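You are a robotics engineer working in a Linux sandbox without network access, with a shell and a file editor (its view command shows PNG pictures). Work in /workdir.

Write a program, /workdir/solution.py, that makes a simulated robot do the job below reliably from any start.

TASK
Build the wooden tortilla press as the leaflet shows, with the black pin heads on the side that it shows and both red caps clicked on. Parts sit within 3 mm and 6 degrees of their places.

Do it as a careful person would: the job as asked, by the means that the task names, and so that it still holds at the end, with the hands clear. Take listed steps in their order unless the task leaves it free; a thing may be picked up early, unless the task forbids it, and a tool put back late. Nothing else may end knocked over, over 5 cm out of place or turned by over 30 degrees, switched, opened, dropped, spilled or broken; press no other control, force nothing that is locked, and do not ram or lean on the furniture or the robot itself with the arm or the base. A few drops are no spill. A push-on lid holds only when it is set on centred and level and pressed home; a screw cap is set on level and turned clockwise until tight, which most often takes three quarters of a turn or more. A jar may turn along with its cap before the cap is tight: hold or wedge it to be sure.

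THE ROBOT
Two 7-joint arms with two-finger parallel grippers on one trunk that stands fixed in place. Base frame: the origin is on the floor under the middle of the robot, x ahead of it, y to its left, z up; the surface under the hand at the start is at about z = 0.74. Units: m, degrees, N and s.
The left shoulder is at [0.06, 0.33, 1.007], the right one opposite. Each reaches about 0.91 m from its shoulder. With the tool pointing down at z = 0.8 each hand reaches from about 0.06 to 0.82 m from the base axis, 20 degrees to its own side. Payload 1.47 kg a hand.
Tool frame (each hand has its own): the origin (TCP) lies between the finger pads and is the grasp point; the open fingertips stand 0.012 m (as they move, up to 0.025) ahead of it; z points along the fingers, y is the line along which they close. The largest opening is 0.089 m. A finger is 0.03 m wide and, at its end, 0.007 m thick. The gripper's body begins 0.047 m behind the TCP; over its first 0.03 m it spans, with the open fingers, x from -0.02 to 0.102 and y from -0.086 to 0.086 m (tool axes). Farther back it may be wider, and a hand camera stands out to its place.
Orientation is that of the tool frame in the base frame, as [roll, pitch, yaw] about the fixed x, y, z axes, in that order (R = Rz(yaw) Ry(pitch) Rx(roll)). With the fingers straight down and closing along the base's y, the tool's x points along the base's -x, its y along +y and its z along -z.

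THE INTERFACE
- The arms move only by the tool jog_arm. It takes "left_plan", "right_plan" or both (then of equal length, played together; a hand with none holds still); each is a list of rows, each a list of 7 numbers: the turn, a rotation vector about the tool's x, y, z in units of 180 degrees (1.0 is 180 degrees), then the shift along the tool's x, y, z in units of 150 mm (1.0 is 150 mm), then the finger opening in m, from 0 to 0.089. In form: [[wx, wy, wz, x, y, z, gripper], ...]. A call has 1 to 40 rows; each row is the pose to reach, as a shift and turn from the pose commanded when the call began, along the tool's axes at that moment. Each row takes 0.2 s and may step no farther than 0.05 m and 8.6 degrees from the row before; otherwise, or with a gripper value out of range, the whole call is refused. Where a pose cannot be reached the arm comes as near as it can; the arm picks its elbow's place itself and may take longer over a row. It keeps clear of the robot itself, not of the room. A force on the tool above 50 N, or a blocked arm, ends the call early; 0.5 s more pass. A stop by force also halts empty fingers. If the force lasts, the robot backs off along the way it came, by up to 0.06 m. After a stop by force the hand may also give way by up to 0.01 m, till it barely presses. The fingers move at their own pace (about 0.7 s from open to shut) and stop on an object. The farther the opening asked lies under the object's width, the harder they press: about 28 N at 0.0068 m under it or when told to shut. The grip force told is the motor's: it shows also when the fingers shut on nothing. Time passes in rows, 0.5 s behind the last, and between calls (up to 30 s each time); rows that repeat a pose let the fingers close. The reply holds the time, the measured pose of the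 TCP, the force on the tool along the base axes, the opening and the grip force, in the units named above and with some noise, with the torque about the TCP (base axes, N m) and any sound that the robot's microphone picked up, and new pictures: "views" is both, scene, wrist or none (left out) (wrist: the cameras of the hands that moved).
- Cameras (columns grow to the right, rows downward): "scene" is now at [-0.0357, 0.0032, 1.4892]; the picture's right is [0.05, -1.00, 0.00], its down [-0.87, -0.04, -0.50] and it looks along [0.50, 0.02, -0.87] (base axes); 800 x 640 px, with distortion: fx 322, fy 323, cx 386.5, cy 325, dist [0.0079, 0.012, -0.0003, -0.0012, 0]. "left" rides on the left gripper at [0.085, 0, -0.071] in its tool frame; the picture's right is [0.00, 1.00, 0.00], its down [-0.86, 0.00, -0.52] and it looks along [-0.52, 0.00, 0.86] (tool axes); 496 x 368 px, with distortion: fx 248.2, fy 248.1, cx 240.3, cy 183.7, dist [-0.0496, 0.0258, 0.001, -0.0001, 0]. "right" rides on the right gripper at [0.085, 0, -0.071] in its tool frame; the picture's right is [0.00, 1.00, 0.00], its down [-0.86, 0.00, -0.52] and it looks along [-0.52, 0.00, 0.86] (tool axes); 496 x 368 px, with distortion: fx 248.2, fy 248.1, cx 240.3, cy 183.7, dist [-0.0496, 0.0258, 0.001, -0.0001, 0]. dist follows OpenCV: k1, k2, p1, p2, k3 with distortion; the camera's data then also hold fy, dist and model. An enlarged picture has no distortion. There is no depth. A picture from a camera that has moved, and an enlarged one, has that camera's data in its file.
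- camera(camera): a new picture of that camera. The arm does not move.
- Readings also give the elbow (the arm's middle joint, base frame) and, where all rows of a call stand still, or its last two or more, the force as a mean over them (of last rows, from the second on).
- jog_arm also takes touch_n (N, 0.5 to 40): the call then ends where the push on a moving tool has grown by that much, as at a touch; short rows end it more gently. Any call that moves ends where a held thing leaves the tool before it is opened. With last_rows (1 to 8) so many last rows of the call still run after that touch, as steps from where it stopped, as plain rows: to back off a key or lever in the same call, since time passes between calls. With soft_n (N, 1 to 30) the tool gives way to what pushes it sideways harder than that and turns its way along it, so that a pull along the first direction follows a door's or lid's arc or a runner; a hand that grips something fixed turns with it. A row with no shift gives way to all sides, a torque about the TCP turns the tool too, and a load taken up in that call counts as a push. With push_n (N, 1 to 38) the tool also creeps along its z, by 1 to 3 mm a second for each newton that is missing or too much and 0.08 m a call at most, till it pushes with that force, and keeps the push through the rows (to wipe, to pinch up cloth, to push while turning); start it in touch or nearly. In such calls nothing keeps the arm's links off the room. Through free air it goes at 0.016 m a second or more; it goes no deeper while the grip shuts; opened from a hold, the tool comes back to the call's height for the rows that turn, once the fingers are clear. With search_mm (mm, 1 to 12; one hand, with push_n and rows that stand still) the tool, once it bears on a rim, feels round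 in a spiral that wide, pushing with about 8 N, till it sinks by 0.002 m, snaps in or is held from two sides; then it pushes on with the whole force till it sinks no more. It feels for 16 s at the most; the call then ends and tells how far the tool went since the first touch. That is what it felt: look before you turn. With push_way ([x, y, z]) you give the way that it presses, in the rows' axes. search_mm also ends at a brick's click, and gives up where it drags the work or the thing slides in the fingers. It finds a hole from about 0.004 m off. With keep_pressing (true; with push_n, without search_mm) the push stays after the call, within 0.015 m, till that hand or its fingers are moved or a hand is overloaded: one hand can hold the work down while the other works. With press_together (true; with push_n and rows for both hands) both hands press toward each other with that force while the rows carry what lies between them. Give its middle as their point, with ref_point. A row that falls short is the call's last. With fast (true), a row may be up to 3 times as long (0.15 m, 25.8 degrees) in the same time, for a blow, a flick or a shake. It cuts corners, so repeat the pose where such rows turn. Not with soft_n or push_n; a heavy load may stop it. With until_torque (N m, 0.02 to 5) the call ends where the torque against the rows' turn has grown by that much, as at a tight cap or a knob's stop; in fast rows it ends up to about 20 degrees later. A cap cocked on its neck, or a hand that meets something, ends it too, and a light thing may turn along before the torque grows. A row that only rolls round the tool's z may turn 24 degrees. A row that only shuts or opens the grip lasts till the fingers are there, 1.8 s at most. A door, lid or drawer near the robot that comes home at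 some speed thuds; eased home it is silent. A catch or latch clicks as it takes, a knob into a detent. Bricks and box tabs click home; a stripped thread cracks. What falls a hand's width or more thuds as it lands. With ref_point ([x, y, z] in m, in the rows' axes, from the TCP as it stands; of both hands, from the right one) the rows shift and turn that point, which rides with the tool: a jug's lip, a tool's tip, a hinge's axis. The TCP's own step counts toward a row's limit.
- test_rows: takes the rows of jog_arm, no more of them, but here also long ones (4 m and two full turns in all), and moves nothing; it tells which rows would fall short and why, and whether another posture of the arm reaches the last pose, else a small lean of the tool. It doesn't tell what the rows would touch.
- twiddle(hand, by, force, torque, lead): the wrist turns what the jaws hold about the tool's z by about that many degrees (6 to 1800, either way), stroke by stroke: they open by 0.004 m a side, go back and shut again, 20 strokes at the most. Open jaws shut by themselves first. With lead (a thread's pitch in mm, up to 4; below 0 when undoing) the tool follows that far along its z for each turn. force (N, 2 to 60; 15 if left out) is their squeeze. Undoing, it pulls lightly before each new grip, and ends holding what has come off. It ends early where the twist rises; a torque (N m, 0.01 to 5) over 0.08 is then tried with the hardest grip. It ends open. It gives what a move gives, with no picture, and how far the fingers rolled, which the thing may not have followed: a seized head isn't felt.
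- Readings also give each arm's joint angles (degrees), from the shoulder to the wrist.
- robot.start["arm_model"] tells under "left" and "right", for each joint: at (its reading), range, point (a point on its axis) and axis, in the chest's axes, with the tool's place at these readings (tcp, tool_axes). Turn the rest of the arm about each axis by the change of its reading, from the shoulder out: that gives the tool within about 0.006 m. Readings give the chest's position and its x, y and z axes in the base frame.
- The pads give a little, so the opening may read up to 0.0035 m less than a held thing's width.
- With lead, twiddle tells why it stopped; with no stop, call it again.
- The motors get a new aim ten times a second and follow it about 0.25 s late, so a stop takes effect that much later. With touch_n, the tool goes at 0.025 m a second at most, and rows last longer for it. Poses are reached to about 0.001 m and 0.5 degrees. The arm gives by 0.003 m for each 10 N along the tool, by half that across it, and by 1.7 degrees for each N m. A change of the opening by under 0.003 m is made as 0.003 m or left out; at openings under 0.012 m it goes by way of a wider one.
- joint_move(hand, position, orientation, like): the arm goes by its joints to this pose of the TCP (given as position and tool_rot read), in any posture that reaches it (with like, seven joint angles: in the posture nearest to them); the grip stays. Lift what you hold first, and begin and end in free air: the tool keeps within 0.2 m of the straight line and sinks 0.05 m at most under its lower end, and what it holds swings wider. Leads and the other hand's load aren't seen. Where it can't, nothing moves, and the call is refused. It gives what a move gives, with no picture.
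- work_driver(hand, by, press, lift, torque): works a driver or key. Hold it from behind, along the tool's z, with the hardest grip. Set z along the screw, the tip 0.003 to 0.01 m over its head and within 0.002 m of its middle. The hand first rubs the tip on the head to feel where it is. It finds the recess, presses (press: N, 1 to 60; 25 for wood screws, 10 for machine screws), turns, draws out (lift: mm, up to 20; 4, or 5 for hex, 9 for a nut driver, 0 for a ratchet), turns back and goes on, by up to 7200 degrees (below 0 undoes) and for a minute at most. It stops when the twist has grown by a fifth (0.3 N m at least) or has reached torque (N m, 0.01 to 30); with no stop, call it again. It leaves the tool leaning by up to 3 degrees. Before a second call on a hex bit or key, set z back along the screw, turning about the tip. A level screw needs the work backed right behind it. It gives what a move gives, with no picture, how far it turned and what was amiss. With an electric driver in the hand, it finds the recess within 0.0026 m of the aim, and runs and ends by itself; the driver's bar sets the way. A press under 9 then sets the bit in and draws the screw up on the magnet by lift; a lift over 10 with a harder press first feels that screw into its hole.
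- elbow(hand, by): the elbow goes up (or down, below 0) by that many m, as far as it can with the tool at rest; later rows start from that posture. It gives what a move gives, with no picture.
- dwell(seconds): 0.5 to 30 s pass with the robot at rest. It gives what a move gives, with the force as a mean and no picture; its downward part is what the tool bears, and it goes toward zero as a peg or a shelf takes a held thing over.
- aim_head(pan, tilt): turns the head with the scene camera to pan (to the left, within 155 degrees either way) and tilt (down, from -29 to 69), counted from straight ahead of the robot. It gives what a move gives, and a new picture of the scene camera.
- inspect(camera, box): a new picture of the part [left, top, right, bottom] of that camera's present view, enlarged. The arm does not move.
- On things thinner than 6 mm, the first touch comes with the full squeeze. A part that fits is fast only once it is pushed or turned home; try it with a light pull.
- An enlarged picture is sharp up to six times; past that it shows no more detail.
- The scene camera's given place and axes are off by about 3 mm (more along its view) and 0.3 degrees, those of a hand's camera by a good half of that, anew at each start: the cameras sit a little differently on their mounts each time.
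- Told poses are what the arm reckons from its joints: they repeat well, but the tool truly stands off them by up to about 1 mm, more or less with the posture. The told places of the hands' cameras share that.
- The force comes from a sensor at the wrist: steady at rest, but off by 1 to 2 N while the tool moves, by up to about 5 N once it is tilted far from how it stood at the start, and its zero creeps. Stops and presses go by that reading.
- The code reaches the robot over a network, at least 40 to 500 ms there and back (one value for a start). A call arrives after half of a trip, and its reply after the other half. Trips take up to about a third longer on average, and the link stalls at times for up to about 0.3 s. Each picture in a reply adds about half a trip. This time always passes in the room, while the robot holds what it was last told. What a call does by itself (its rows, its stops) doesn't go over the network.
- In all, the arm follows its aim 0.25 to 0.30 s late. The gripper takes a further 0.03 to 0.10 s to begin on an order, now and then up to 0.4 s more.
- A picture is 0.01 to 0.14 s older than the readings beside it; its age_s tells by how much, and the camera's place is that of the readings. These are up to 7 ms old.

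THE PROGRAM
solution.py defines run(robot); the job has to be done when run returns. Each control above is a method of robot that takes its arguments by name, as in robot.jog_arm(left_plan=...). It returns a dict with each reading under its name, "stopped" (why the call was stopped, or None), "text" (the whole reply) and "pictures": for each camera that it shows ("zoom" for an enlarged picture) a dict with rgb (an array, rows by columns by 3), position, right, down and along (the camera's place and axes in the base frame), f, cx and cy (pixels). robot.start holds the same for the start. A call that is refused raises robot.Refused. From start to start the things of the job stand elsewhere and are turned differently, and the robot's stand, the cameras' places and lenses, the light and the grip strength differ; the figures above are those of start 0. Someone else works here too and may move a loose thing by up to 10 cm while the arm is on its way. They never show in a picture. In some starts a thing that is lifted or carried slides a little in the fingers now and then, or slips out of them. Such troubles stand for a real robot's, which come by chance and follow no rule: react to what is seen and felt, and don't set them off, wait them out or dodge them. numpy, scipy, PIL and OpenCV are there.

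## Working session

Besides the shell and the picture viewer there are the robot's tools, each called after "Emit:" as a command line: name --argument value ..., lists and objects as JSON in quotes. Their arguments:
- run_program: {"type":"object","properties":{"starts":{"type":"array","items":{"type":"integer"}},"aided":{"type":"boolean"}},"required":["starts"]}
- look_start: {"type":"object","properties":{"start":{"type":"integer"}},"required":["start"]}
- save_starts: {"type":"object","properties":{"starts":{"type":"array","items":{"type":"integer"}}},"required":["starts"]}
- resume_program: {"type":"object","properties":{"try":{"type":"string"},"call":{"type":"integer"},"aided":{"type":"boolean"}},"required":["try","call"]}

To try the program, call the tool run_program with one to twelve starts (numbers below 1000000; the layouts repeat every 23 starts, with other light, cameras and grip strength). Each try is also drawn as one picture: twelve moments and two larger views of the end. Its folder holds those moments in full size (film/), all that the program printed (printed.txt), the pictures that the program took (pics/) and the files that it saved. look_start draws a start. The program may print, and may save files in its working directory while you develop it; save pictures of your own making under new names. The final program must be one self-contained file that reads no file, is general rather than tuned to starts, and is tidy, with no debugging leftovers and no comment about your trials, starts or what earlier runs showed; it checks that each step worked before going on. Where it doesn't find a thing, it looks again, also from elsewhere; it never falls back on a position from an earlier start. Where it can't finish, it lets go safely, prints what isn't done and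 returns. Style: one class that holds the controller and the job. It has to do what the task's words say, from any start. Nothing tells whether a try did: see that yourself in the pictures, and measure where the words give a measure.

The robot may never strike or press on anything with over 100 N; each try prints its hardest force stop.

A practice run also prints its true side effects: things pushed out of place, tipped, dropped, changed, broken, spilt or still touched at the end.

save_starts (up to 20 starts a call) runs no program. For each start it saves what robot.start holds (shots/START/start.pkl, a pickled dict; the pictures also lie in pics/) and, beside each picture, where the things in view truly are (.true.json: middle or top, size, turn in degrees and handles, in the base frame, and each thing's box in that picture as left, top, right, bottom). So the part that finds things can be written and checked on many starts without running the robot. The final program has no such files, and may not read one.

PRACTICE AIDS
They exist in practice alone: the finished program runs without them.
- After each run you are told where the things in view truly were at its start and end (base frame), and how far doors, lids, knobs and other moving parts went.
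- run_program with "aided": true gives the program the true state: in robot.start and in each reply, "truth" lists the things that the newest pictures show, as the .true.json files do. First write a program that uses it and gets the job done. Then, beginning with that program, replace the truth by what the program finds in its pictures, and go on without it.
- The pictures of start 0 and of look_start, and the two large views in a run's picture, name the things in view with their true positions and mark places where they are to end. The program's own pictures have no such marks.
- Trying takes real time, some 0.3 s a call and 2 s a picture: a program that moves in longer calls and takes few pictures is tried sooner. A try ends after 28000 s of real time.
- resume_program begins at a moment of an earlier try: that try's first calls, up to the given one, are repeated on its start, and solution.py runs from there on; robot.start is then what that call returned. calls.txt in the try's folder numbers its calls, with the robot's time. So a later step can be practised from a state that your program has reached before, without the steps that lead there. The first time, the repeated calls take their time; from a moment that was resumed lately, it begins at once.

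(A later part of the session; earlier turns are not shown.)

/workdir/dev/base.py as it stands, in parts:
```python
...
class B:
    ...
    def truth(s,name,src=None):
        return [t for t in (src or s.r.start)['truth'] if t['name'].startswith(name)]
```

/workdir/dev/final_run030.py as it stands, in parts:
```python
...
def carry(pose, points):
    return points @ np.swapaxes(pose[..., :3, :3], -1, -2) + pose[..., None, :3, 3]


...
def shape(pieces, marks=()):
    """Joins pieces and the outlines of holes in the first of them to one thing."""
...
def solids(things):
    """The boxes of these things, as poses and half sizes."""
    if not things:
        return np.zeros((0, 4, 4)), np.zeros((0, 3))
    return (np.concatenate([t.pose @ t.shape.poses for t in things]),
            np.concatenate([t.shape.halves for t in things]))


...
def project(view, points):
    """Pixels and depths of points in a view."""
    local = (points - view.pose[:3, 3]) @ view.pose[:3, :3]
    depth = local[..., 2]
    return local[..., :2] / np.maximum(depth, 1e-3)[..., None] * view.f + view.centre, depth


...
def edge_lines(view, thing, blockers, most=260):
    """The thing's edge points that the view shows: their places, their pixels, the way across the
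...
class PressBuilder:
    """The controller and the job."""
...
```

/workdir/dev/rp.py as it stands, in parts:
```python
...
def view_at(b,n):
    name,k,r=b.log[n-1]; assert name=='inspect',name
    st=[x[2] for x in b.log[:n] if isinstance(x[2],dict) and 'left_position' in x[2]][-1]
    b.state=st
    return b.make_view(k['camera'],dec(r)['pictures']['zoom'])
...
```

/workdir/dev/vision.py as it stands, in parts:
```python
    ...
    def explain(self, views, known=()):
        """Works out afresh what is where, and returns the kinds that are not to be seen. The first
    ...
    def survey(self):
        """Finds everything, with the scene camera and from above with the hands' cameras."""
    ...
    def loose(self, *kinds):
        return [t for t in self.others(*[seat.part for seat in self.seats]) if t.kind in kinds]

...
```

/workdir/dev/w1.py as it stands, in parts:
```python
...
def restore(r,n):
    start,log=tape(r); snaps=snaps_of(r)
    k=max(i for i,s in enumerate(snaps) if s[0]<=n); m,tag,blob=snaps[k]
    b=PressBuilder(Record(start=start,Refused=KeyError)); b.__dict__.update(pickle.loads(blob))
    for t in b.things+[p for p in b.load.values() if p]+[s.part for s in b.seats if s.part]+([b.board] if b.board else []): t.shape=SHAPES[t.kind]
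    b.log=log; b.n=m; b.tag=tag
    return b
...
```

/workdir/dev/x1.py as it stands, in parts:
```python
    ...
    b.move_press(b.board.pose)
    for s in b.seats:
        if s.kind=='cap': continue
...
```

View /workdir/runs/036_start158/film.png

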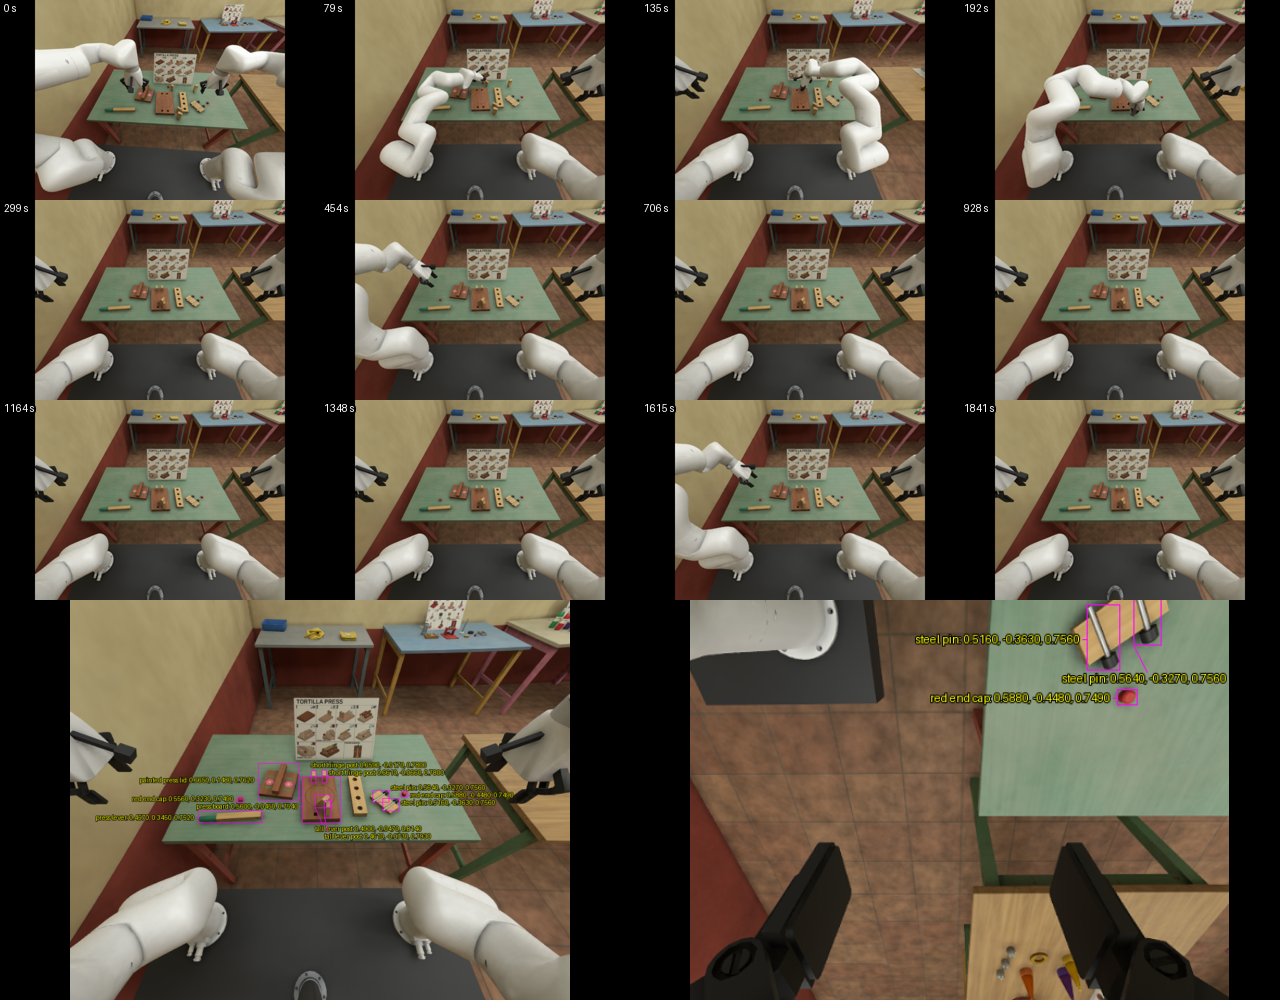

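```bash
cd /workdir; awk '{printf "%s:%s ", $1, substr($4,1,5)}' runs/036_start158/calls.txt | cut -c1-3200; echo; ls runs/036_start158/pics | grep png | tr '\n' ' ' | sed 's/.png//g' | cut -c1-1500; sed -n 1166,1303p solution.py
```

```text
1:jog_a 2:jog_a 3:jog_a 4:joint 5:jog_a 6:joint 7:aim_h 8:inspe 9:inspe 10:inspe 11:joint 12:inspe 13:inspe 14:joint 15:joint 16:inspe 17:inspe 18:joint 19:jog_a 20:joint 21:joint 22:inspe 23:jog_a 24:inspe 25:jog_a 26:jog_a 27:inspe 28:jog_a 29:joint 30:joint 31:inspe 32:jog_a 33:jog_a 34:jog_a 35:jog_a 36:joint 37:jog_a 38:joint 39:joint 40:inspe 41:jog_a 42:inspe 43:jog_a 44:jog_a 45:inspe 46:jog_a 47:joint 48:joint 49:inspe 50:inspe 51:jog_a 52:jog_a 53:inspe 54:inspe 55:jog_a 56:jog_a 57:jog_a 58:jog_a 59:jog_a 60:inspe 61:joint 62:jog_a 63:joint 64:inspe 65:jog_a 66:inspe 67:jog_a 68:jog_a 69:inspe 70:jog_a 71:joint 72:joint 73:inspe 74:inspe 75:jog_a 76:jog_a 77:inspe 78:inspe 79:jog_a 80:jog_a 81:jog_a 82:jog_a 83:jog_a 84:inspe 85:joint 86:joint 87:jog_a 88:joint 89:joint 90:inspe 91:jog_a 92:inspe 93:jog_a 94:jog_a 95:inspe 96:jog_a 97:joint 98:joint 99:inspe 100:inspe 101:jog_a 102:jog_a 103:inspe 104:inspe 105:jog_a 106:jog_a 107:jog_a 108:jog_a 109:jog_a 110:jog_a 111:inspe 112:jog_a 113:joint 114:joint 115:jog_a 116:aim_h 117:inspe 118:inspe 119:inspe 120:joint 121:inspe 122:joint 123:joint 124:inspe 125:joint 126:jog_a 127:joint 128:joint 129:inspe 130:jog_a 131:inspe 132:jog_a 133:jog_a 134:inspe 135:jog_a 136:joint 137:joint 138:jog_a 139:jog_a 140:joint 141:aim_h 142:inspe 143:inspe 144:inspe 145:joint 146:inspe 147:joint 148:joint 149:inspe 150:joint 151:jog_a 152:joint 153:joint 154:inspe 155:jog_a 156:jog_a 157:jog_a 158:joint 159:joint 160:aim_h 161:inspe 162:inspe 163:inspe 164:joint 165:inspe 166:joint 167:joint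 168:inspe 169:joint 170:joint 171:inspe 172:joint 173:joint 174:inspe 175:joint 176:joint 177:inspe 178:joint 179:joint 180:inspe 181:joint 182:joint 183:inspe 184:joint 185:joint 186:inspe 187:joint 188:jog_a 189:jog_a 190:aim_h 191:inspe 192:inspe 193:inspe 194:joint 195:inspe 196:joint 197:joint 198:inspe 199:joint 200:joint 201:inspe 202:joint 203:joint 204:inspe 205:joint 206:joint 207:inspe 208:joint 209:joint 210:inspe 211:joint 212:joint 213:inspe 214:joint 215:joint 216:inspe 217:joint 218:jog_a 219:jog_a 220:aim_h 221:inspe 222:inspe 223:inspe 224:joint 225:inspe 226:joint 227:joint 228:inspe 229:joint 230:jog_a 231:joint 232:inspe 233:jog_a 234:jog_a 235:joint 236:jog_a 237:aim_h 238:inspe 239:inspe 240:inspe 241:joint 242:inspe 243:joint 244:joint 245:inspe 246:joint 247:joint 248:inspe 249:joint 250:joint 251:inspe 252:joint 253:joint 254:inspe 255:joint 256:joint 257:inspe 258:joint 259:joint 260:inspe 261:joint 262:joint 263:inspe 264:joint 265:jog_a 266:jog_a 267:aim_h 268:inspe 269:inspe 270:inspe 271:joint 272:inspe 273:joint 274:joint 275:inspe 276:joint 277:joint 278:inspe 279:joint 280:joint 281:inspe 282:joint 283:joint 284:inspe 285:joint 286:joint 287:inspe 288:joint 289:joint 290:inspe 291:joint 292:joint 293:inspe 294:joint 295:jog_a 296:jog_a 297:aim_h 298:inspe 299:inspe 300:inspe 301:joint 302:inspe 303:joint 304:joint 305:inspe 306:joint 307:jog_a 308:joint 309:inspe 310:jog_a 311:jog_a 312:joint 313:jog_a 314:aim_h 315:inspe 316:inspe 317:inspe 318:joint 319:inspe 320:joint 321:joint 322:inspe 323:joint 324:joint 325:inspe 326:joint 327:joint 328:inspe 329:joint 330:joint 331:insp

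000_left 000_right 000_scene 008_scene 009_zoom 010_zoom 011_zoom 014_zoom 015_zoom 018_zoom 019_zoom 026_zoom 029_zoom 032_zoom 037_zoom 049_zoom 052_zoom 055_zoom 060_zoom 061_zoom 065_zoom 066_zoom 073_zoom 078_zoom 080_zoom 084_zoom 088_zoom 089_zoom 093_zoom 094_zoom 101_zoom 108_zoom 110_zoom 114_zoom 118_zoom 119_zoom 123_zoom 124_zoom 132_zoom 138_scene 139_zoom 140_zoom 141_zoom 143_zoom 147_zoom 153_zoom 155_zoom 159_zoom 166_scene 167_zoom 168_zoom 169_zoom 171_zoom 175_zoom 181_zoom 187_scene 188_zoom 189_zoom 190_zoom 192_zoom 195_zoom 199_zoom 203_zoom 207_zoom 210_zoom 214_zoom 217_zoom 222_scene 223_zoom 224_zoom 225_zoom 227_zoom 230_zoom 234_zoom 237_zoom 241_zoom 244_zoom 248_zoom 251_zoom 256_scene 257_zoom 258_zoom 259_zoom 261_zoom 264_zoom 269_zoom 274_scene 275_zoom 276_zoom 277_zoom 279_zoom 282_zoom 285_zoom 289_zoom 293_zoom 296_zoom 299_zoom 303_zoom 307_scene 308_zoom 309_zoom 310_zoom 312_zoom 315_zoom 318_zoom 322_zoom 325_zoom 328_zoom 332_zoom 335_zoom 339_scene 340_zoom 341_zoom 342_zoom 344_zoom 347_zoom 351_zoom 356_scene 357_zoom 358_zoom 359_zoom 361_zoom 364_zoom 367_zoom 371_zoom 374_zoom 377_zoom 381_zoom 384_zoom 388_scene 389_zoom 390_zoom 391_zoom 393_zoom 396_zoom 399_zoom 402_zoom 406_zoom 409_zoom 412_zoom 415_zoom 420_scene 421_zoom 422_zoom 423_zoom 425_zoom 428_zoom 431_zoom 434_zoom 438_zoom 441_zoom 444_zoom 447_zoom 451_scene 452_zoom 453_zoom 454_zoom 456_zoom 459_zoom 462_zoom 465_zoom 469_zoom 472_zoom 475_zoom 478_zoom 
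    def inside_table(self, points):
        """How far points lie within the table's edges."""
        local = carry(inverse(self.table.pose), points)
        return (self.table.half - np.abs(local[..., :2])).min(-1)

    # ------------------------------------------------------------ finding things

    def weigh(self, view):
        """What each pixel says for or against a new thing of each colour."""
        view.evidence = np.where(view.open, view.says, np.minimum(view.says, 0))
        view.evidence[:, ~view.on_table] *= 0.15

    def settle(self, kind, lie, spots, bare=False):
        """Poses of a thing that lies a certain way at spots (x, y, turn), on what is there."""
        shape = SHAPES[kind]
        poses = frame(spots * [1, 1, 0], np.stack([-np.sin(spots[:, 2]), np.cos(spots[:, 2]),
                                                   0 * spots[:, 2]], -1), Z)
        under = carry(lie, shape.skin[shape.normal @ lie[2, :3] < -0.8])
        under = under[::len(under) // 40 + 1]
        cells = np.clip(np.rint((carry(poses, under)[..., :2] + 1.2) / 0.004).astype(int), 0, 599)
        ground = np.full(cells.shape[:2], TABLE)
        if not bare:
            ground = self.heights[cells[..., 1], cells[..., 0]]
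        middle = carry(lie, shape.middle[None])[0]
        slopes = SLOPES if kind in GRIPS and not bare else SLOPES[:1]
        rises = (ground[:, None] - under[:, 2] - slopes @ (under - middle)[:, :2].T).max(2)
        best = (rises + 2 * MM * slopes.any(1)).argmin(1)
        poses[:, 2, 3] = rises[np.arange(len(best)), best]
        tilts = np.tile(np.eye(4), (len(best), 1, 1))
        tilts[:, :3, :3] = Rotation.from_rotvec(slopes[best] @ np.array([-Y, X])).as_matrix()
        return poses @ shift(*middle) @ tilts @ shift(*-middle) @ lie

    def guesses(self, views, kind, lie):
        """The likeliest few poses for a thing of this kind that lies this way."""
        shape = SHAPES[kind]
        colour, size = shape.colours[0], shape.halves.max()
        count = 5 if kind == "leaflet" else 3
        anchor = carry(lie, shape.poses[0, None, :3, 3])[0]
        low = carry(lie, shape.skin)[:, 2].min()
        seeds = []
        for view in views:
            pixels = np.argwhere(view.evidence[colour] * view.on_table > 0.4)[:, ::-1]
            if len(pixels):
                heights = TABLE + anchor[2] - low + self.random.choice([0, 0, 0.025], 500)
                seeds.append(on_plane(view, self.random.choice(pixels, 500), heights))
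        if not seeds:
            return []
        spots = np.vstack(seeds)
        spin = 0 if kind == "cap" and abs(lie[2, 2]) > 0.9 else 1.5
        spots[:, 2] = self.random.uniform(0, 4.2 * spin, len(spots))
        for scale in (0.3, 0.2, 0.12, 0.07, 0.04, 0):
            poses = self.settle(kind, lie, spots)
            scores = colour_match(views, shape, poses, 150 if scale < 0.1 else 60)[0]
            scores[self.inside_table(spots) < -0.005] = -np.inf
            best = []
            while len(best) < 2 * count and scores.max() > -np.inf:
                best.append(scores.argmax())
                apart = spots - spots[best[-1]]
                scores[(length(apart[:, :2]) < 0.5 * size) & (np.cos(apart[:, 2]) > 0.85)] = -np.inf
            steps = self.random.standard_normal((len(best), 70, 3)) * [size, size, spin] * scale
            steps[:, 0] = 0
            spots = (spots[best][:, None] + steps).reshape(-1, 3)
        return [Record(kind=kind, shape=shape, pose=poses[k]) for k in best[:count]]

    def lying_freedom(self, thing, mm, degrees, tilt=0.4):
        """A thing on the table can slide and turn; one that leans can tilt a good deal, too."""
        middle = carry(thing.pose, thing.shape.middle[None])[0]
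        up = thing.pose[2, :3]
        if np.abs(up).max() < 0.998 and not (thing.kind in ("pin", "cap") and abs(up[2]) < 0.05):
            tilt = min(mm, 2.5)
        risen = carry(thing.pose, thing.shape.edge)[:, 2].min() - TABLE
        return freedom([thing], shift(*middle), (mm, mm, min(2 * tilt, 3)), (tilt, tilt, degrees),
                       risen * (risen < 3 * MM and thing.kind not in ("pin", "leaflet")))

    def rate(self, views, things):
        for thing in things:
            score, seen = colour_match(views, thing.shape, thing.pose[None], 999)
            thing.score, thing.seen = score[0], seen[0]
        return sorted((t for t in things if t.score > 0.15 * t.seen), key=lambda t: -t.score)

    def adopt(self, views, thing):
        """Takes a thing into the picture of the table."""
        self.things.append(thing)
        for view in views:
            paint(view, [thing], 2.5 * MM)
            self.weigh(view)
        if thing.kind != "leaflet":
            for points in corners(*solids([thing])):
                top = points[:, 2].max() - (5 * MM if thing.kind == "rest" else 0)
                cells = cv2.convexHull(np.rint((points[:, :2] + 1.2) / 0.004).astype(np.int32))
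                foot = cv2.fillConvexPoly(np.zeros(self.heights.shape, np.float32), cells, top)
                self.heights = np.maximum(self.heights, cv2.erode(foot, np.ones((3, 3))))

    def leanings(self, views, thing):
        """Poses that fit much better than a part's poor one, should it lean on something."""
        best = thing
        for angle in (0, 90, 180, 270) * 2 * (thing.kind in GRIPS and thing.kind != "cap"):
            if best.support > 0.62:
                break
            trial = turned(best, best.pose[:3, np.abs(best.pose[2, :3]).argmax()], angle)
            for mm, degrees in ((6, 5), (2, 2)):
                middle = shift(*carry(trial.pose, trial.shape.middle[None])[0])
                fit_edges(views, [freedom([trial], middle, mm, degrees)], self.things, self.random)
            best = max(best, trial, key=lambda t: t.support)
        return [best] if best.support > thing.support + 0.12 else []

    def find(self, views, kinds, known):
        """Finds things of these kinds, the clearest first, and returns the kinds that are left.
        What is known from before is preferred where the pictures still bear it out."""
        kinds = list(kinds)
        while kinds:
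            found = self.rate(views, [guess for kind in sorted(set(kinds)) for lie in LIES[kind]
                                      for guess in self.guesses(views, kind, lie)])[:9]
            found += [turned(best, Z, angle) for best in found[:1] for angle in (90, 180, 270)]
            familiar = [turned(thing, Z, 0) for thing in known if thing.kind in kinds]
            found = self.rate(views, found + familiar)
            found = [t for t in found if t.score > 0.45 * found[0].score]
            for thing in found:
                size = thing.shape.halves.max()
                for mm in (25, 6) if thing.kind == "leaflet" else (3 + 30 * size,):
                    fit_edges(views, [self.lying_freedom(thing, mm, min(12, 1 + 0.25 / size))],
                              self.things, self.random)

            def merit(t):
                return (t.score * t.support ** 1.5 * (5 + t.pose[2, 2])
                        * (1.2 if any(t is f for f in familiar) else 1))

            for best in sorted(self.rate(views, found), key=merit)[-1:]:
                found += self.leanings(views, best)
            found = [t for t in self.rate(views, found)
                     if t.support > (0.45 if t.kind == "leaflet" else 0.3)]
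            if not found:
                break
            thing = max(found, key=merit)
            self.adopt(views, thing)
            kinds.remove(thing.kind)
        return kinds
```

```bash
cd /workdir/dev; P=../runs/036_start158/pics; python - <<'E'
import cv2,numpy as np
P='/workdir/runs/036_start158/pics/'
ims=[]
for n in (124,132,155,159,181,269,351,171,175):
    im=cv2.resize(cv2.imread(P+'%03d_zoom.png'%n),(440,380),interpolation=cv2.INTER_AREA); cv2.putText(im,str(n),(5,18),0,.6,(0,255,255),2); ims.append(im)
cv2.imwrite('/tmp/m.jpg',np.vstack([np.hstack(ims[i:i+3]) for i in (0,3,6)]))
E
sed -n 1573,1736p ../solution.py
```

```text
    def free_places(self, part, count):
        """Poses in which the part could be set down on the bare table."""
        spots = self.random.uniform([0.25, -0.55, 0], [0.8, 0.55, 2 * np.pi], (12 * count, 3))
        lies = [LIES[part.kind][k] for k in STEADY_LIES.get(part.kind, [0])]
        poses = np.concatenate([self.settle(part.kind, lie, some, bare=True)
                                for lie, some in zip(lies, np.array_split(spots, len(lies)))])
        room = self.part_room(part, poses)
        edge = self.inside_table(poses[:, :3, 3]) - 1.5 * part.shape.halves.max()
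        off_board = np.abs(carry(inverse(self.board.pose), poses[:, :3, 3]))[:, :2] > (0.19, 0.14)
        poses = poses[(room > 0.025) & (edge > 0.06) & off_board.any(1)]
        poses = poses[self.random.permutation(len(poses))[:count]]
        return poses @ ON_EDGE if on_its_side(part) else poses

    @staticmethod
    def move(option, grip, put, place, seat=None):
        """One of an option's grips, with where it takes the part and where it puts it."""
        def stance(found, k):
            return Record(pose=found.poses[grip, k], joints=found.joints[grip, k])

        grips, take = option.grips, option.take
        return Record(hand=option.hand, part=option.part, grip=grips.poses[grip], width=grips.width,
                      take=stance(take, 0), put=stance(put, place), seat=seat,
                      cost=grips.costs[grip] + take.costs[grip, 0] + put.costs[grip, place])

    def cost(self, move):
        """What a move costs; one that was tried before is dearer each time."""
        return move.cost + 0.7 * self.tried.count((move.part.kind, move.hand, move.grip.tobytes()))

    def stopovers(self, part, options, slack):
        """Moves to the table, each with the cost of going on from there added. Where no grip leads
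        on, it is still a gain to have the part more upright and nearer to the press."""
        places = self.free_places(part, 16 if part.kind in ("cap", "pin") else 30)
        if not len(places):
            return []
        remote = (3 * length((places - self.board.pose)[:, :2, 3])
                  + 2 * np.maximum(1 - self.inside_table(places[:, :3, 3]) / 0.2, 0))
        onward, moves = 12 - 2 * places[:, 2, 2] + remote, []
        best_take = min((o.take.costs[:, 0] + o.grips.costs).min() for o in options)
        best_put = min((o.put.costs.min(1) + o.grips.costs).min() for o in options)
        for option in options:
            takes = option.take.costs[:, 0] + option.grips.costs
            puts = option.put.costs.min(1) + option.grips.costs
            wanted = (takes < best_take + slack) | (puts < best_put + slack)
            option.there = self.stances(option.hand, part, option.grips, places, LIFT, wanted)
            onward = np.minimum(onward, (option.there.costs + puts[:, None]).min(0))
        for option in options:
            takes = option.take.costs + option.grips.costs[:, None]
            total = takes + option.there.costs + onward + remote
            grip, place = np.unravel_index(total.argmin(), total.shape)
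            if total[grip, place] < np.inf:
                moves.append(self.move(option, grip, option.there, place))
                moves[-1].cost = total[grip, place] + 1
        return moves

    def best_move(self, parts, step):
        """The best way to take one of these parts straight to a seat of the step or, where no one
        grip does that well, to a place on the table from which a grip will; or None."""
        kind = parts[0].kind
        due = kind == step[0].kind
        seats = [s for s in (step if due else self.seats) if s.kind == kind and not s.part]
        goals, way_in = [self.board.pose @ seat.pose for seat in seats], self.way_in(seats[0])
        enders = [self.hand_on_side(1)] if kind == "cap" else HANDS
        moves, choices = [], []
        for part in parts:
            options = []
            for hand, grips in itertools.product(HANDS, GRIPS[kind]):
                take = self.stances(hand, part, grips, [part.pose], LIFT)
                put = self.stances(hand, part, grips, goals, way_in, hand in enders, 0)
                options.append(Record(hand=hand, part=part, grips=grips, take=take, put=put))
                moves += [self.move(options[-1], g, put, k, seats[k])
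                          for g, k in np.argwhere(take.costs + put.costs < np.inf) if due]
            if not due or any(o.put.costs.min() < np.inf for o in options):
                choices.append((part, options))
        for attempt, bearable in enumerate((5.5, 7, 8.5, 10, 11.5, 13, np.inf)):
            for part, options in choices if attempt else ():
                moves += self.stopovers(part, options, 0.5 + attempt)
            moves.sort(key=self.cost)
            while moves and self.cost(moves[0]) < bearable:
                move = moves.pop(0)
                if self.route(move.hand, move.take.joints):
                    return move
        return None

    def can_take(self, part, things):
        """Whether any grip gets at the part if just these things stand on the table."""
        known, self.things = self.things, things
        found = any(self.stances(hand, part, grips, [part.pose], LIFT).costs.min() < 5
                    for grips, hand in itertools.product(GRIPS[part.kind], HANDS))
        self.things = known
        return found

    def in_the_way(self, part):
        """Whether the press, as it grows, would meet this loose part or shut it in."""
        last = max(k for k, step in enumerate(self.steps) if step[0].kind == part.kind)
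        coming = [Record(kind=seat.kind, shape=SHAPES[seat.kind], pose=self.board.pose @ seat.pose)
                  for step in self.steps[:last + 1] for seat in step if not seat.part]
        poses, halves = solids([part])
        room = clearance(poses[None], halves, *solids(coming), 0.2)[0]
        return room < 5 * MM or room < 0.2 and not self.can_take(part, self.things + coming)

    def plan(self, step):
        """The next move for a step, or None. Parts that would get in the way go first, and so do
        those that block the part that is due."""
        loose, due = self.loose(*GRIPS), self.loose(step[0].kind)
        self.need(due, f"no {step[0].kind} is to be seen")
        blocking = ([t] for t in loose for part in due if t is not part
                    and self.can_take(part, self.others(t)) > self.can_take(part, self.things))
        for parts in itertools.chain(([t] for t in loose if self.in_the_way(t)), [due], blocking):
            if move := self.best_move(parts, step):
                self.tried.append((move.part.kind, move.hand, move.grip.tobytes()))
                return move
        return None

    def slides(self, part):
        """Ways for a part to slide or swing along the table to where a grip gets at it, the best
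        first. Each is given as the point to push on and that point's stroke."""
        shares = np.linspace(0.15, 1, 8)
        middle = carry(part.pose, part.shape.middle[None])[0]
        motions = [(middle, [shift(*share * span * turn(Z, angle)[:3, 0]) for share in shares])
                   for angle in range(0, 360, 20) for span in (0.05, 0.11, 0.18)]
        heights = part.shape.edge[:, 2]
        ends = carry(part.pose, np.outer([heights.min() + 0.01, heights.max() - 0.01], Z))
        for (end, other), angle in itertools.product((ends, ends[::-1]), (-50, -30, 30, 50)):
            pivot = shift(*end + 0.8 * (other - end))
            motions.append((end, [pivot @ turn(Z, s * angle) @ inverse(pivot) for s in shares]))
        points, paths = map(np.array, zip(*motions))
        strokes = carry(paths[:, -1], points[:, None])[:, 0] - points
        room = self.part_room(part, paths.reshape(-1, 4, 4) @ part.pose).reshape(paths.shape[:2])
        margin = self.inside_table(carry(paths[:, -1], middle[None])[:, 0])
        free = (margin > min(0.08, self.inside_table(middle[None])[0] - 0.01)) & (margin > 0.04)
        free &= (room.min(1) > -4 * MM) & (length(strokes) > 0.015)
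        if not free.any():
            return []
        goals = paths[free, -1] @ part.pose
        costs = [self.stances(hand, part, grips, goals, LIFT).costs + grips.costs[:, None]
                 for hand, grips in itertools.product(HANDS, GRIPS[part.kind])]
        costs = np.vstack(costs).min(0) + 15 * length(strokes[free])
        return [(points[free][k], strokes[free][k]) for k in np.argsort(costs) if costs[k] < np.inf]

    def best_shove(self, part):
        """How shut fingertips can push a part that no grip gets at to a better place, or None."""
        floor = carry(part.pose, part.shape.edge)[:, 2].min()
        for (point, stroke), hand in itertools.product(self.slides(part), HANDS):
            way = unit(stroke)
            entry = ray_entries(point - 0.3 * way, point[None], *solids([part])).min()
            contact = (point - 0.3 * (1 - min(entry, 1)) * way) * [1, 1, 0] + floor * Z
            tools = frame(contact, np.cross(Z, way), Z) @ SHOVES.poses
            joints, costs = self.postures(hand, tools, 0, self.obstacles(hand), LIFT)
            live = np.flatnonzero(costs < np.inf)
            if not len(live):
                continue
            tools, joints = tools[live], joints[live]
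            goals = frame(stroke + SHOVES.leads[live, None] * way, Y, Z) @ tools
            back = np.linspace(0 * stroke, -stroke, 9)[1:]
            costs = costs[live] + SHOVES.costs[live] + self.postures(
                hand, goals, 0, self.obstacles(hand, [part]), [*back, *LIFT])[1]
            best = costs.argmin()
            if costs[best] < np.inf and self.route(hand, joints[best]):
                return Record(hand=hand, start=tools[best], goal=goals[best], joints=joints[best])
        return None

    # ------------------------------------------------------------ taking and putting

    def withdraw(self, hand):
```

View /tmp/m.jpg

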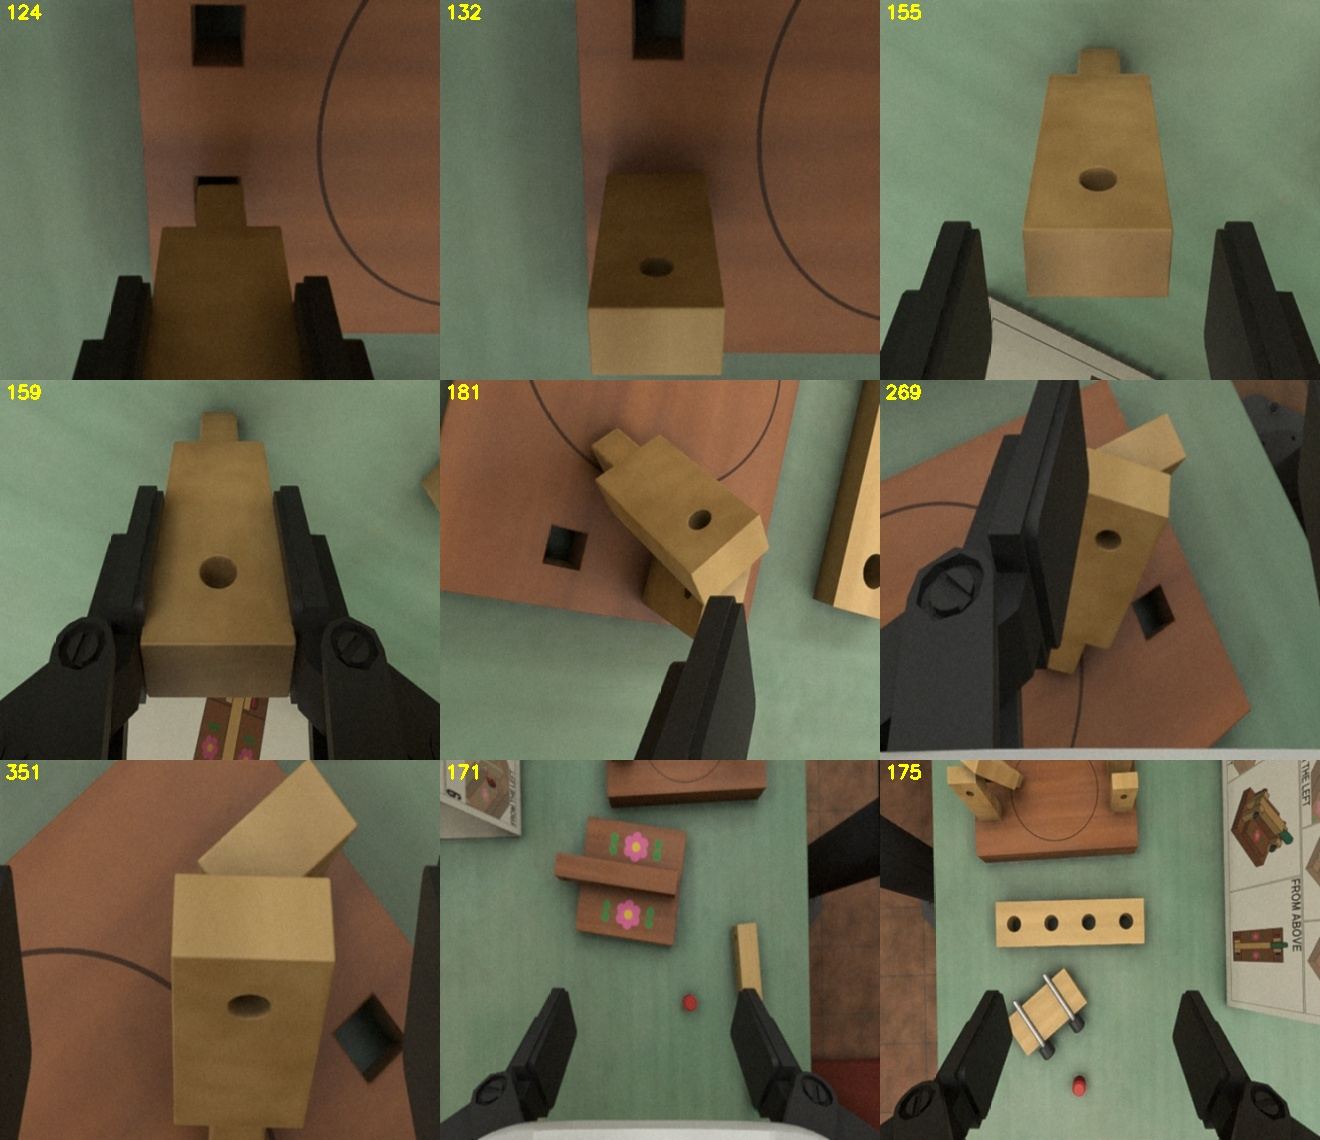

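Emit:
save_starts --starts '[158]'

```text
shots/158: start.pkl, pics/000_scene.true.json, pics/000_right.true.json, pics/000_left.true.json
```

```bash
cd /workdir/dev; cp ../solution.py final_run036.py; sed -i 's/^    for s in b.seats:$/    for s in [b.seats[k] for k in {__import__("os").environ.get("FILL", "range(10)")}]:/; s/b.things = \[b.board\] + \[s.part for s in b.seats\]/b.things = [b.board] + [s.part for s in b.seated()]/' mkend; grep -n "FILL\|b.things" mkend; sed -n 520,575p ../solution.py; grep -n "def turned" -A8 ../solution.py; cat w4.py w5.py
```

```text
19:    for s in [b.seats[k] for k in {__import__("os").environ.get("FILL", "range(10)")}]:
21:    b.things = [b.board] + [s.part for s in b.seated()]; b.tried = [("cap", "left", None)]
def on_plane(view, pixels, height):
    """Where the pixels' rays meet a level plane."""
    ways = rays(view, pixels)
    steps = (height - view.pose[2, 3]) / np.minimum(ways[..., 2], -1e-3)
    return view.pose[:3, 3] + ways * steps[..., None]


def corners(poses, halves):
    return carry(poses, np.array(list(itertools.product((-1, 1), repeat=3))) * halves[:, None])


def paint(view, things, margin):
    """Draws the things' boxes into the view's maps of depth and of explained colours."""
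    size = view.depth.shape[::-1]
    for thing in things:
        poses, halves = solids([thing])
        halves = halves + margin
        for k, points in enumerate(corners(poses, halves)):
            pixels, depths = project(view, points)
            if depths.max() < 0.01:
                continue
            low, high = np.clip([pixels.min(0), pixels.max(0) + 2], 0, size).astype(int)
            part = np.s_[low[1]:high[1], low[0]:high[0]]
            eye, ways = view.pose[:3, 3], view.ways[part]
            hits = ray_entries(eye, eye + ways.reshape(-1, 3), poses[k:k + 1], halves[k:k + 1])
            hits = np.where(hits > 0, hits, np.inf).reshape(ways.shape[:2])
            view.depth[part] = np.minimum(view.depth[part], hits + 4 * margin)
            if thing.kind in ("arm", "leaflet"):
                view.open[:, *part] &= hits == np.inf
            else:
                view.open[thing.shape.colours[k], *part] &= hits == np.inf


def colour_match(views, shape, poses, samples=60):
    """For each pose of a shape: how much of its colours it would explain less what speaks against
    it, and how much of it is in sight; both in mm² over all views."""
    pick = slice(None, None, len(shape.skin) // samples // 2 * 2 + 1)
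    points = carry(poses, shape.skin[pick])
    normals = shape.normal[pick] @ np.swapaxes(poses[:, :3, :3], 1, 2)
    area = shape.area[pick] * shape.area.sum() / shape.area[pick].sum()
    score, seen = np.zeros((2, len(poses)))
    for view in views:
        pixels, depth = project(view, points)
        u, v = np.moveaxis(np.rint(np.clip(pixels, -1, 9999)).astype(int), -1, 0)
        rows, columns = view.depth.shape
        inside = (u >= 0) & (u < columns) & (v >= 0) & (v < rows)
        u, v = u * inside, v * inside
        facing = np.maximum((unit(view.pose[:3, 3] - points) * normals).sum(-1), 0)
        nearness = (view.pose[2, 3] - TABLE) / np.maximum(view.pose[2, 3] - points[..., 2], 0.1)
        weight = area * facing * nearness ** 2 * (inside & (depth < view.depth[v, u]))
        if len(shape.halves) > 1:
            eyes = carry(inverse(poses), view.pose[None, :3, 3])[:, 0]
            entries = ray_entries(eyes, shape.skin[pick], shape.poses[:1], shape.halves[:1])
            weight *= (entries > 1) | (shape.skin_of[pick] == 0)
        score += (weight * view.evidence[shape.colour[pick], v, u]).sum(1)
        seen += weight.sum(1)
57:def turned(thing, axis, degrees):
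58-    """A copy of a thing, turned about its middle."""
59-    middle = shift(*carry(thing.pose, thing.shape.middle[None])[0])
60-    pose = middle @ turn(axis, degrees) @ inverse(middle) @ thing.pose
61-    return Record(kind=thing.kind, shape=thing.shape, pose=pose)
62-
63-
64-def inverse(pose):
65-    return np.linalg.inv(pose)
exec(open('/workdir/dev/w1.py').read().split("if __name__")[0])
# replays the last explain of each recorded survey
old=PressBuilder.leanings
def spy(self,views,t):
    t0=time.time(); r=old(self,views,t)
    if r: print('     lean',t.kind,round(t.support,2),'->',round(r[0].support,2),r[0].pose[:3,3],r[0].pose[2,:3],'%.1fs'%(time.time()-t0))
    return r
PressBuilder.leanings=spy
for r in sys.argv[1:]:
    r,_,most=r.partition(':')
    ns=[int(l.split()[0]) for l in open(rundir(r)+'/log.txt') if ' survey ' in l][:int(most or 99)]
    for n in ns:
        b=restore(r,n); log=b.log
        h=max(i for i in range(n) if log[i][0]=='aim_head')
        ins=[i+1 for i in range(h,n) if log[i][0]=='inspect' and (log[i][1]['camera']=='scene' or log[i][1]['box']==[0,0,496,368])]
        vs=[view_at(b,i) for i in ins]
        known=[t for t in restore(r,h+1).things if t.kind not in('x',)]
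        t0=time.time(); m=b.explain(vs,[])
        print(r,n,len(vs),m,'%.0fs'%(time.time()-t0),[('%.3f,%.3f,%.3f'%tuple(t.pose[:3,3]),t.pose[:3,0],round(t.support,2)) for t in b.loose('lid')],flush=True)
exec(open('/workdir/dev/w1.py').read().split("if __name__")[0])
# all slips in recorded runs: where and when
for d in sorted(glob.glob('/workdir/runs/0[12]*_start*')):
    r=os.path.basename(d)
    if not os.path.exists(d+'/tape.pkl') or not os.path.exists(d+'/log.txt'): continue
    L=open(d+'/log.txt').read().split('\n')
    if not any('slipped' in l for l in L): continue
    s,log=tape(r)
    for i,l in enumerate(L):
        if 'setback' in l and 'slipped' in l:
            n=int(l.split()[0]); mv=[x for x in L[:i] if ' move ' in x][-1]; h='left' if ' left ' in mv else 'right'
            st=[(k,x[2]) for k,x in enumerate(log[:n]) if isinstance(x[2],dict) and 'left_position' in x[2]]
            g=max(k for k,x in st if log[k][0]=='jog_arm' and k<n-1 and x[h+'_grasp_force']>10 and [y for kk,y in st if kk<k][-1][h+'_grasp_force']<10) if any(x[h+'_grasp_force']>10 for k,x in st[:-1]) else None
            rep=log[n-1][2]
            nxt=[x for x in L[i:] if ' things ' in x][:1]
            print(r,n,l.split('the ')[1].split(' slipped')[0],log[n-1][0],'t since grip %.1f'%(rep['time']-log[g][2]['time']),'at',np.array(rep[h+'_position']).round(2),'grip at',np.array(log[g][2][h+'_position']).round(2),'F',log[g][2][h+'_grasp_force'])
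```

```bash
cd /workdir/dev; cat > /tmp/code.py <<'E'
truth()
for k in range(2):
    b.survey()
E
FILL="[0,1,2]" ./mkend 158 0.56 -0.045 2 /tmp/code.py
```

```text
built
```

Emit:
resume_program --try "036_start158" --call 140 --aided true

```text
start 158: the program ran to its end; ended at 470 s after 41 calls; force stops 0; side effects: none; picture: runs/038_start158/film.png
truly, at the start (base frame, m): press board middle [0.56, -0.045, 0.754], turned -88.0 degrees; short hinge post middle [0.466, -0.164, 0.776], turned -33.0 degrees; short hinge post middle [0.736, -0.119, 0.776], turned 137.0 degrees; tall lever post middle [0.724, -0.345, 0.789], turned 32.0 degrees; tall lever post middle [0.4, -0.159, 0.789], turned 155.0 degrees; painted press lid middle [0.665, 0.148, 0.762], turned -99.0 degrees; press lever middle [0.457, 0.345, 0.752], turned 4.0 degrees; steel pin middle [0.516, -0.363, 0.756], turned -143.0 degrees; steel pin middle [0.564, -0.327, 0.756], turned -143.0 degrees; red end cap middle [0.588, -0.448, 0.749], turned -122.0 degrees; red end cap middle [0.785, -0.084, 0.749], turned -60.0 degrees; pin rest middle [0.537, -0.341, 0.748], turned -54.0 degrees; parts block middle [0.58, -0.22, 0.753], turned -90.0 degrees
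truly, at the end (base frame, m): press board middle [0.56, -0.045, 0.754], turned -88.0 degrees; short hinge post middle [0.659, -0.017, 0.78], turned -88.0 degrees; short hinge post middle [0.661, -0.066, 0.78], turned -88.0 degrees; tall lever post middle [0.49, -0.047, 0.814], turned -129.0 degrees; tall lever post middle [0.461, -0.073, 0.793], turned 91.0 degrees; painted press lid middle [0.665, 0.148, 0.762], turned -99.0 degrees; press lever middle [0.457, 0.345, 0.752], turned 4.0 degrees; steel pin middle [0.516, -0.363, 0.756], turned -143.0 degrees; steel pin middle [0.564, -0.327, 0.756], turned -143.0 degrees; red end cap middle [0.588, -0.448, 0.749], turned -122.0 degrees; red end cap middle [0.556, 0.323, 0.749], turned -106.0 degrees
```

```bash
cd /workdir/dev; export OMP_NUM_THREADS=1 OPENBLAS_NUM_THREADS=1; cut -c1-600 ../runs/038_start158/log.txt; python -c "
n,T=eval(open('/workdir/runs/038_start158/truth.txt').readline()); print([t for t in T if 'tall' in t['name']])"; cat w1.py | head -24; ls ../runs/038_start158/*.jpg
```

```text
4 review short post 129 0.74 0.25
4 review short post 85 0.73 0.29
4 review tall post 149 0.69 0.71
4 review tall post 132 0.16 -0.61
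12 review short post 236 0.7 0.5
12 review short post 120 0.65 0.04
12 review tall post 254 0.7 0.7
12 review tall post 163 0.21 -0.4
15 review short post 354 0.65 0.49
15 review short post 185 0.63 0.17
15 review tall post 370 0.6 0.76
15 review tall post 233 0.16 -0.5
18 review short post 480 0.62 0.53
18 review short post 231 0.61 0.18
18 review tall post 481 0.61 0.76
18 review tall post 246 0.17 -0.31
24 review short post 487 0.62 0.54
24 review short post 230 0.61 0.18
24 review tall post 481 0.61 0.76
24 review tall post 246 0.17 -0.31
30 review short post 487 0.62 0.54
30 review short post 230 0.61 0.18
30 review tall post 481 0.61 0.76
30 review tall post 246 0.17 -0.31
30 survey 11 120s [[2.0 0.9 -4.3 | -0.0 0.3 0.1] [0.7 1.1 0.9 | 0.0 0.0 0.0] [-0.1 0.7 -4.6 | -0.0 0.0 -0.0]]
30 things [lea:0.834,-0.132,0.742:z1.0:0.72 boa:0.560,-0.045,0.741:z1.0:0.76 sho:0.661,-0.067,0.745:z1.0:0.62 sho:0.659,-0.017,0.745:z1.0:0.61 tal:0.461,-0.073,0.745:z1.0:0.61 lid:0.648,0.150,0.740:z1.0:0.68 blo:0.580,-0.220,0.741:z1.0:0.81 lev:0.458,0.331,0.740:z1.0:0.64 res:0.537,-0.341,0.741:z1.0:0.81 pin:0.582,-0.352,0.757:z0.0:0.60 pin:0.533,-0.387,0.757:z-0.0:0.62 cap:0.588,-0.449,0.740:z1.0:0.69 cap:0.557,0.323,0.740:z1.0:0.63]
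34 review short post 129 0.74 0.25
34 review short post 85 0.75 0.28
34 review tall post 132 0.68 0.69
34 review tall post 132 0.15 -0.6
40 review short post 260 0.7 0.5
40 review short post 120 0.63 0.35
40 review tall post 269 0.64 0.76
40 review tall post 159 0.15 0.01
40 survey 5 22s [[2.0 0.9 -4.3 | -0.0 0.3 0.1] [0.7 1.1 0.9 | 0.0 0.0 0.0] [-0.1 0.7 -4.6 | -0.0 0.0 -0.0]]
40 things [lea:0.834,-0.132,0.742:z1.0:0.74 boa:0.560,-0.045,0.742:z1.0:0.80 sho:0.661,-0.066,0.746:z1.0:0.70 sho:0.659,-0.017,0.746:z1.0:0.63 tal:0.461,-0.073,0.746:z1.0:0.64 lid:0.647,0.150,0.741:z1.0:0.73 blo:0.580,-0.220,0.741:z1.0:0.84 lev:0.458,0.331,0.740:z1.0:0.70 res:0.538,-0.342,0.740:z1.0:0.82 pin:0.582,-0.352,0.756:z0.0:0.64 pin:0.534,-0.388,0.756:z0.0:0.64 tal:0.433,-0.032,0.871:z-0.5:0.62 cap:0.588,-0.449,0.740:z1.0:0.69 cap:0.557,0.323,0.740:z1.0:0.61]
[{'name': 'tall lever post', 'centre': [0.49, -0.047, 0.814], 'size': [0.018, 0.034, 0.098], 'yaw': -129.0, 'tilt': 27, 'foot_top_z': [0.766, 0.862]}, {'name': 'tall lever post', 'centre': [0.461, -0.073, 0.793], 'size': [0.018, 0.034, 0.098], 'yaw': 91.0, 'tilt': 0, 'foot_top_z': [0.744, 0.842]}]
exec(open('/workdir/dev/rp.py').read())
import re,functools
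tape=functools.lru_cache(1)(tape)
@functools.lru_cache(1)
def snaps_of(r): return pickle.load(open(rundir(r)+'/snaps.pkl','rb'))
def restore(r,n):
    start,log=tape(r); snaps=snaps_of(r)
    k=max(i for i,s in enumerate(snaps) if s[0]<=n); m,tag,blob=snaps[k]
    b=PressBuilder(Record(start=start,Refused=KeyError)); b.__dict__.update(pickle.loads(blob))
    for t in b.things+[p for p in b.load.values() if p]+[s.part for s in b.seats if s.part]+([b.board] if b.board else []): t.shape=SHAPES[t.kind]
    b.log=log; b.n=m; b.tag=tag
    return b
if __name__=='__main__':
  out=[]
  for r in sys.argv[2:]:
    for line in open(rundir(r)+'/log.txt'):
        m=re.match(r'(\d+) part ([a-z ]+) \[',line)
        if not m: continue
        n,kind=int(m[1]),m[2]
        b=restore(r,n-1); v=view_at(b,n)
        tcp=b.tool(v.camera)[:3,3]
        part=min(b.loose(kind),key=lambda t:length(t.pose[:2,3]-tcp[:2]))
        second=tcp[2]-part.pose[2,3]<0.125 and b.log[n-2][0]=='jog_arm' and 'touch_n' in b.log[n-2][1]
        mm=1.5 if second else 4
../runs/038_start158/v030_survey.jpg
../runs/038_start158/v040_survey.jpg
```

```bash
cd /workdir/dev; export OMP_NUM_THREADS=1 OPENBLAS_NUM_THREADS=1; cat > x3.py <<'E'
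exec(open('/workdir/dev/w1.py').read().split("if __name__")[0])
def survey_views(r,n):
    b=restore(r,n); log=b.log
    h=max(i for i in range(n) if log[i][0]=='aim_head')
    ins=[i+1 for i in range(h,n) if log[i][0]=='inspect' and (log[i][1]['camera']=='scene' or log[i][1]['box']==[0,0,496,368])]
    return b,[view_at(b,i) for i in ins]
def crop(v,t,others,ev=False):
    im=v.rgb.copy()
    if ev: im=np.uint8(np.clip(128+100*v.evidence[t.shape.colours[0]],0,255))[...,None].repeat(3,2)
    c,d=project(v,carry(t.pose,t.shape.middle[None])); c=c[0]; r=0.09*v.f/max(d[0],.05); s=150/r
    im=cv2.warpAffine(im,np.float32([[s,0,150-s*c[0]],[0,s,150-s*c[1]]]),(300,300))
    l=edge_lines(v,t,solids([o for o in others if o is not t]+v.arms))
    for p in l.pixels: cv2.circle(im,tuple(np.int32(((p-c)*s+150)*16)),14,(0,255,255),-1,cv2.LINE_AA,4)
    return im
if __name__=='__main__':
    b,vs=survey_views('038_start158',40); t=b.loose('tall post')[0]; print(t.shown,t.support,t.score,t.seen,t.least)
    sv=PressBuilder.find
    def f(self,views,kinds,known):
        if 'tall post' in kinds:
            cv2.imwrite('/tmp/m.jpg',np.vstack([np.hstack([crop(v,t,self.things,e) for v in views]) for e in (0,1)])[:,:,::-1]); sys.exit()
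        return sv(self,views,kinds,known)
    PressBuilder.find=f; b.explain(vs,[])
E
python x3.py
```

```text
147 0.32048305976325214 514.052732436855 2197.5105940146614 0.2662483312969539
```

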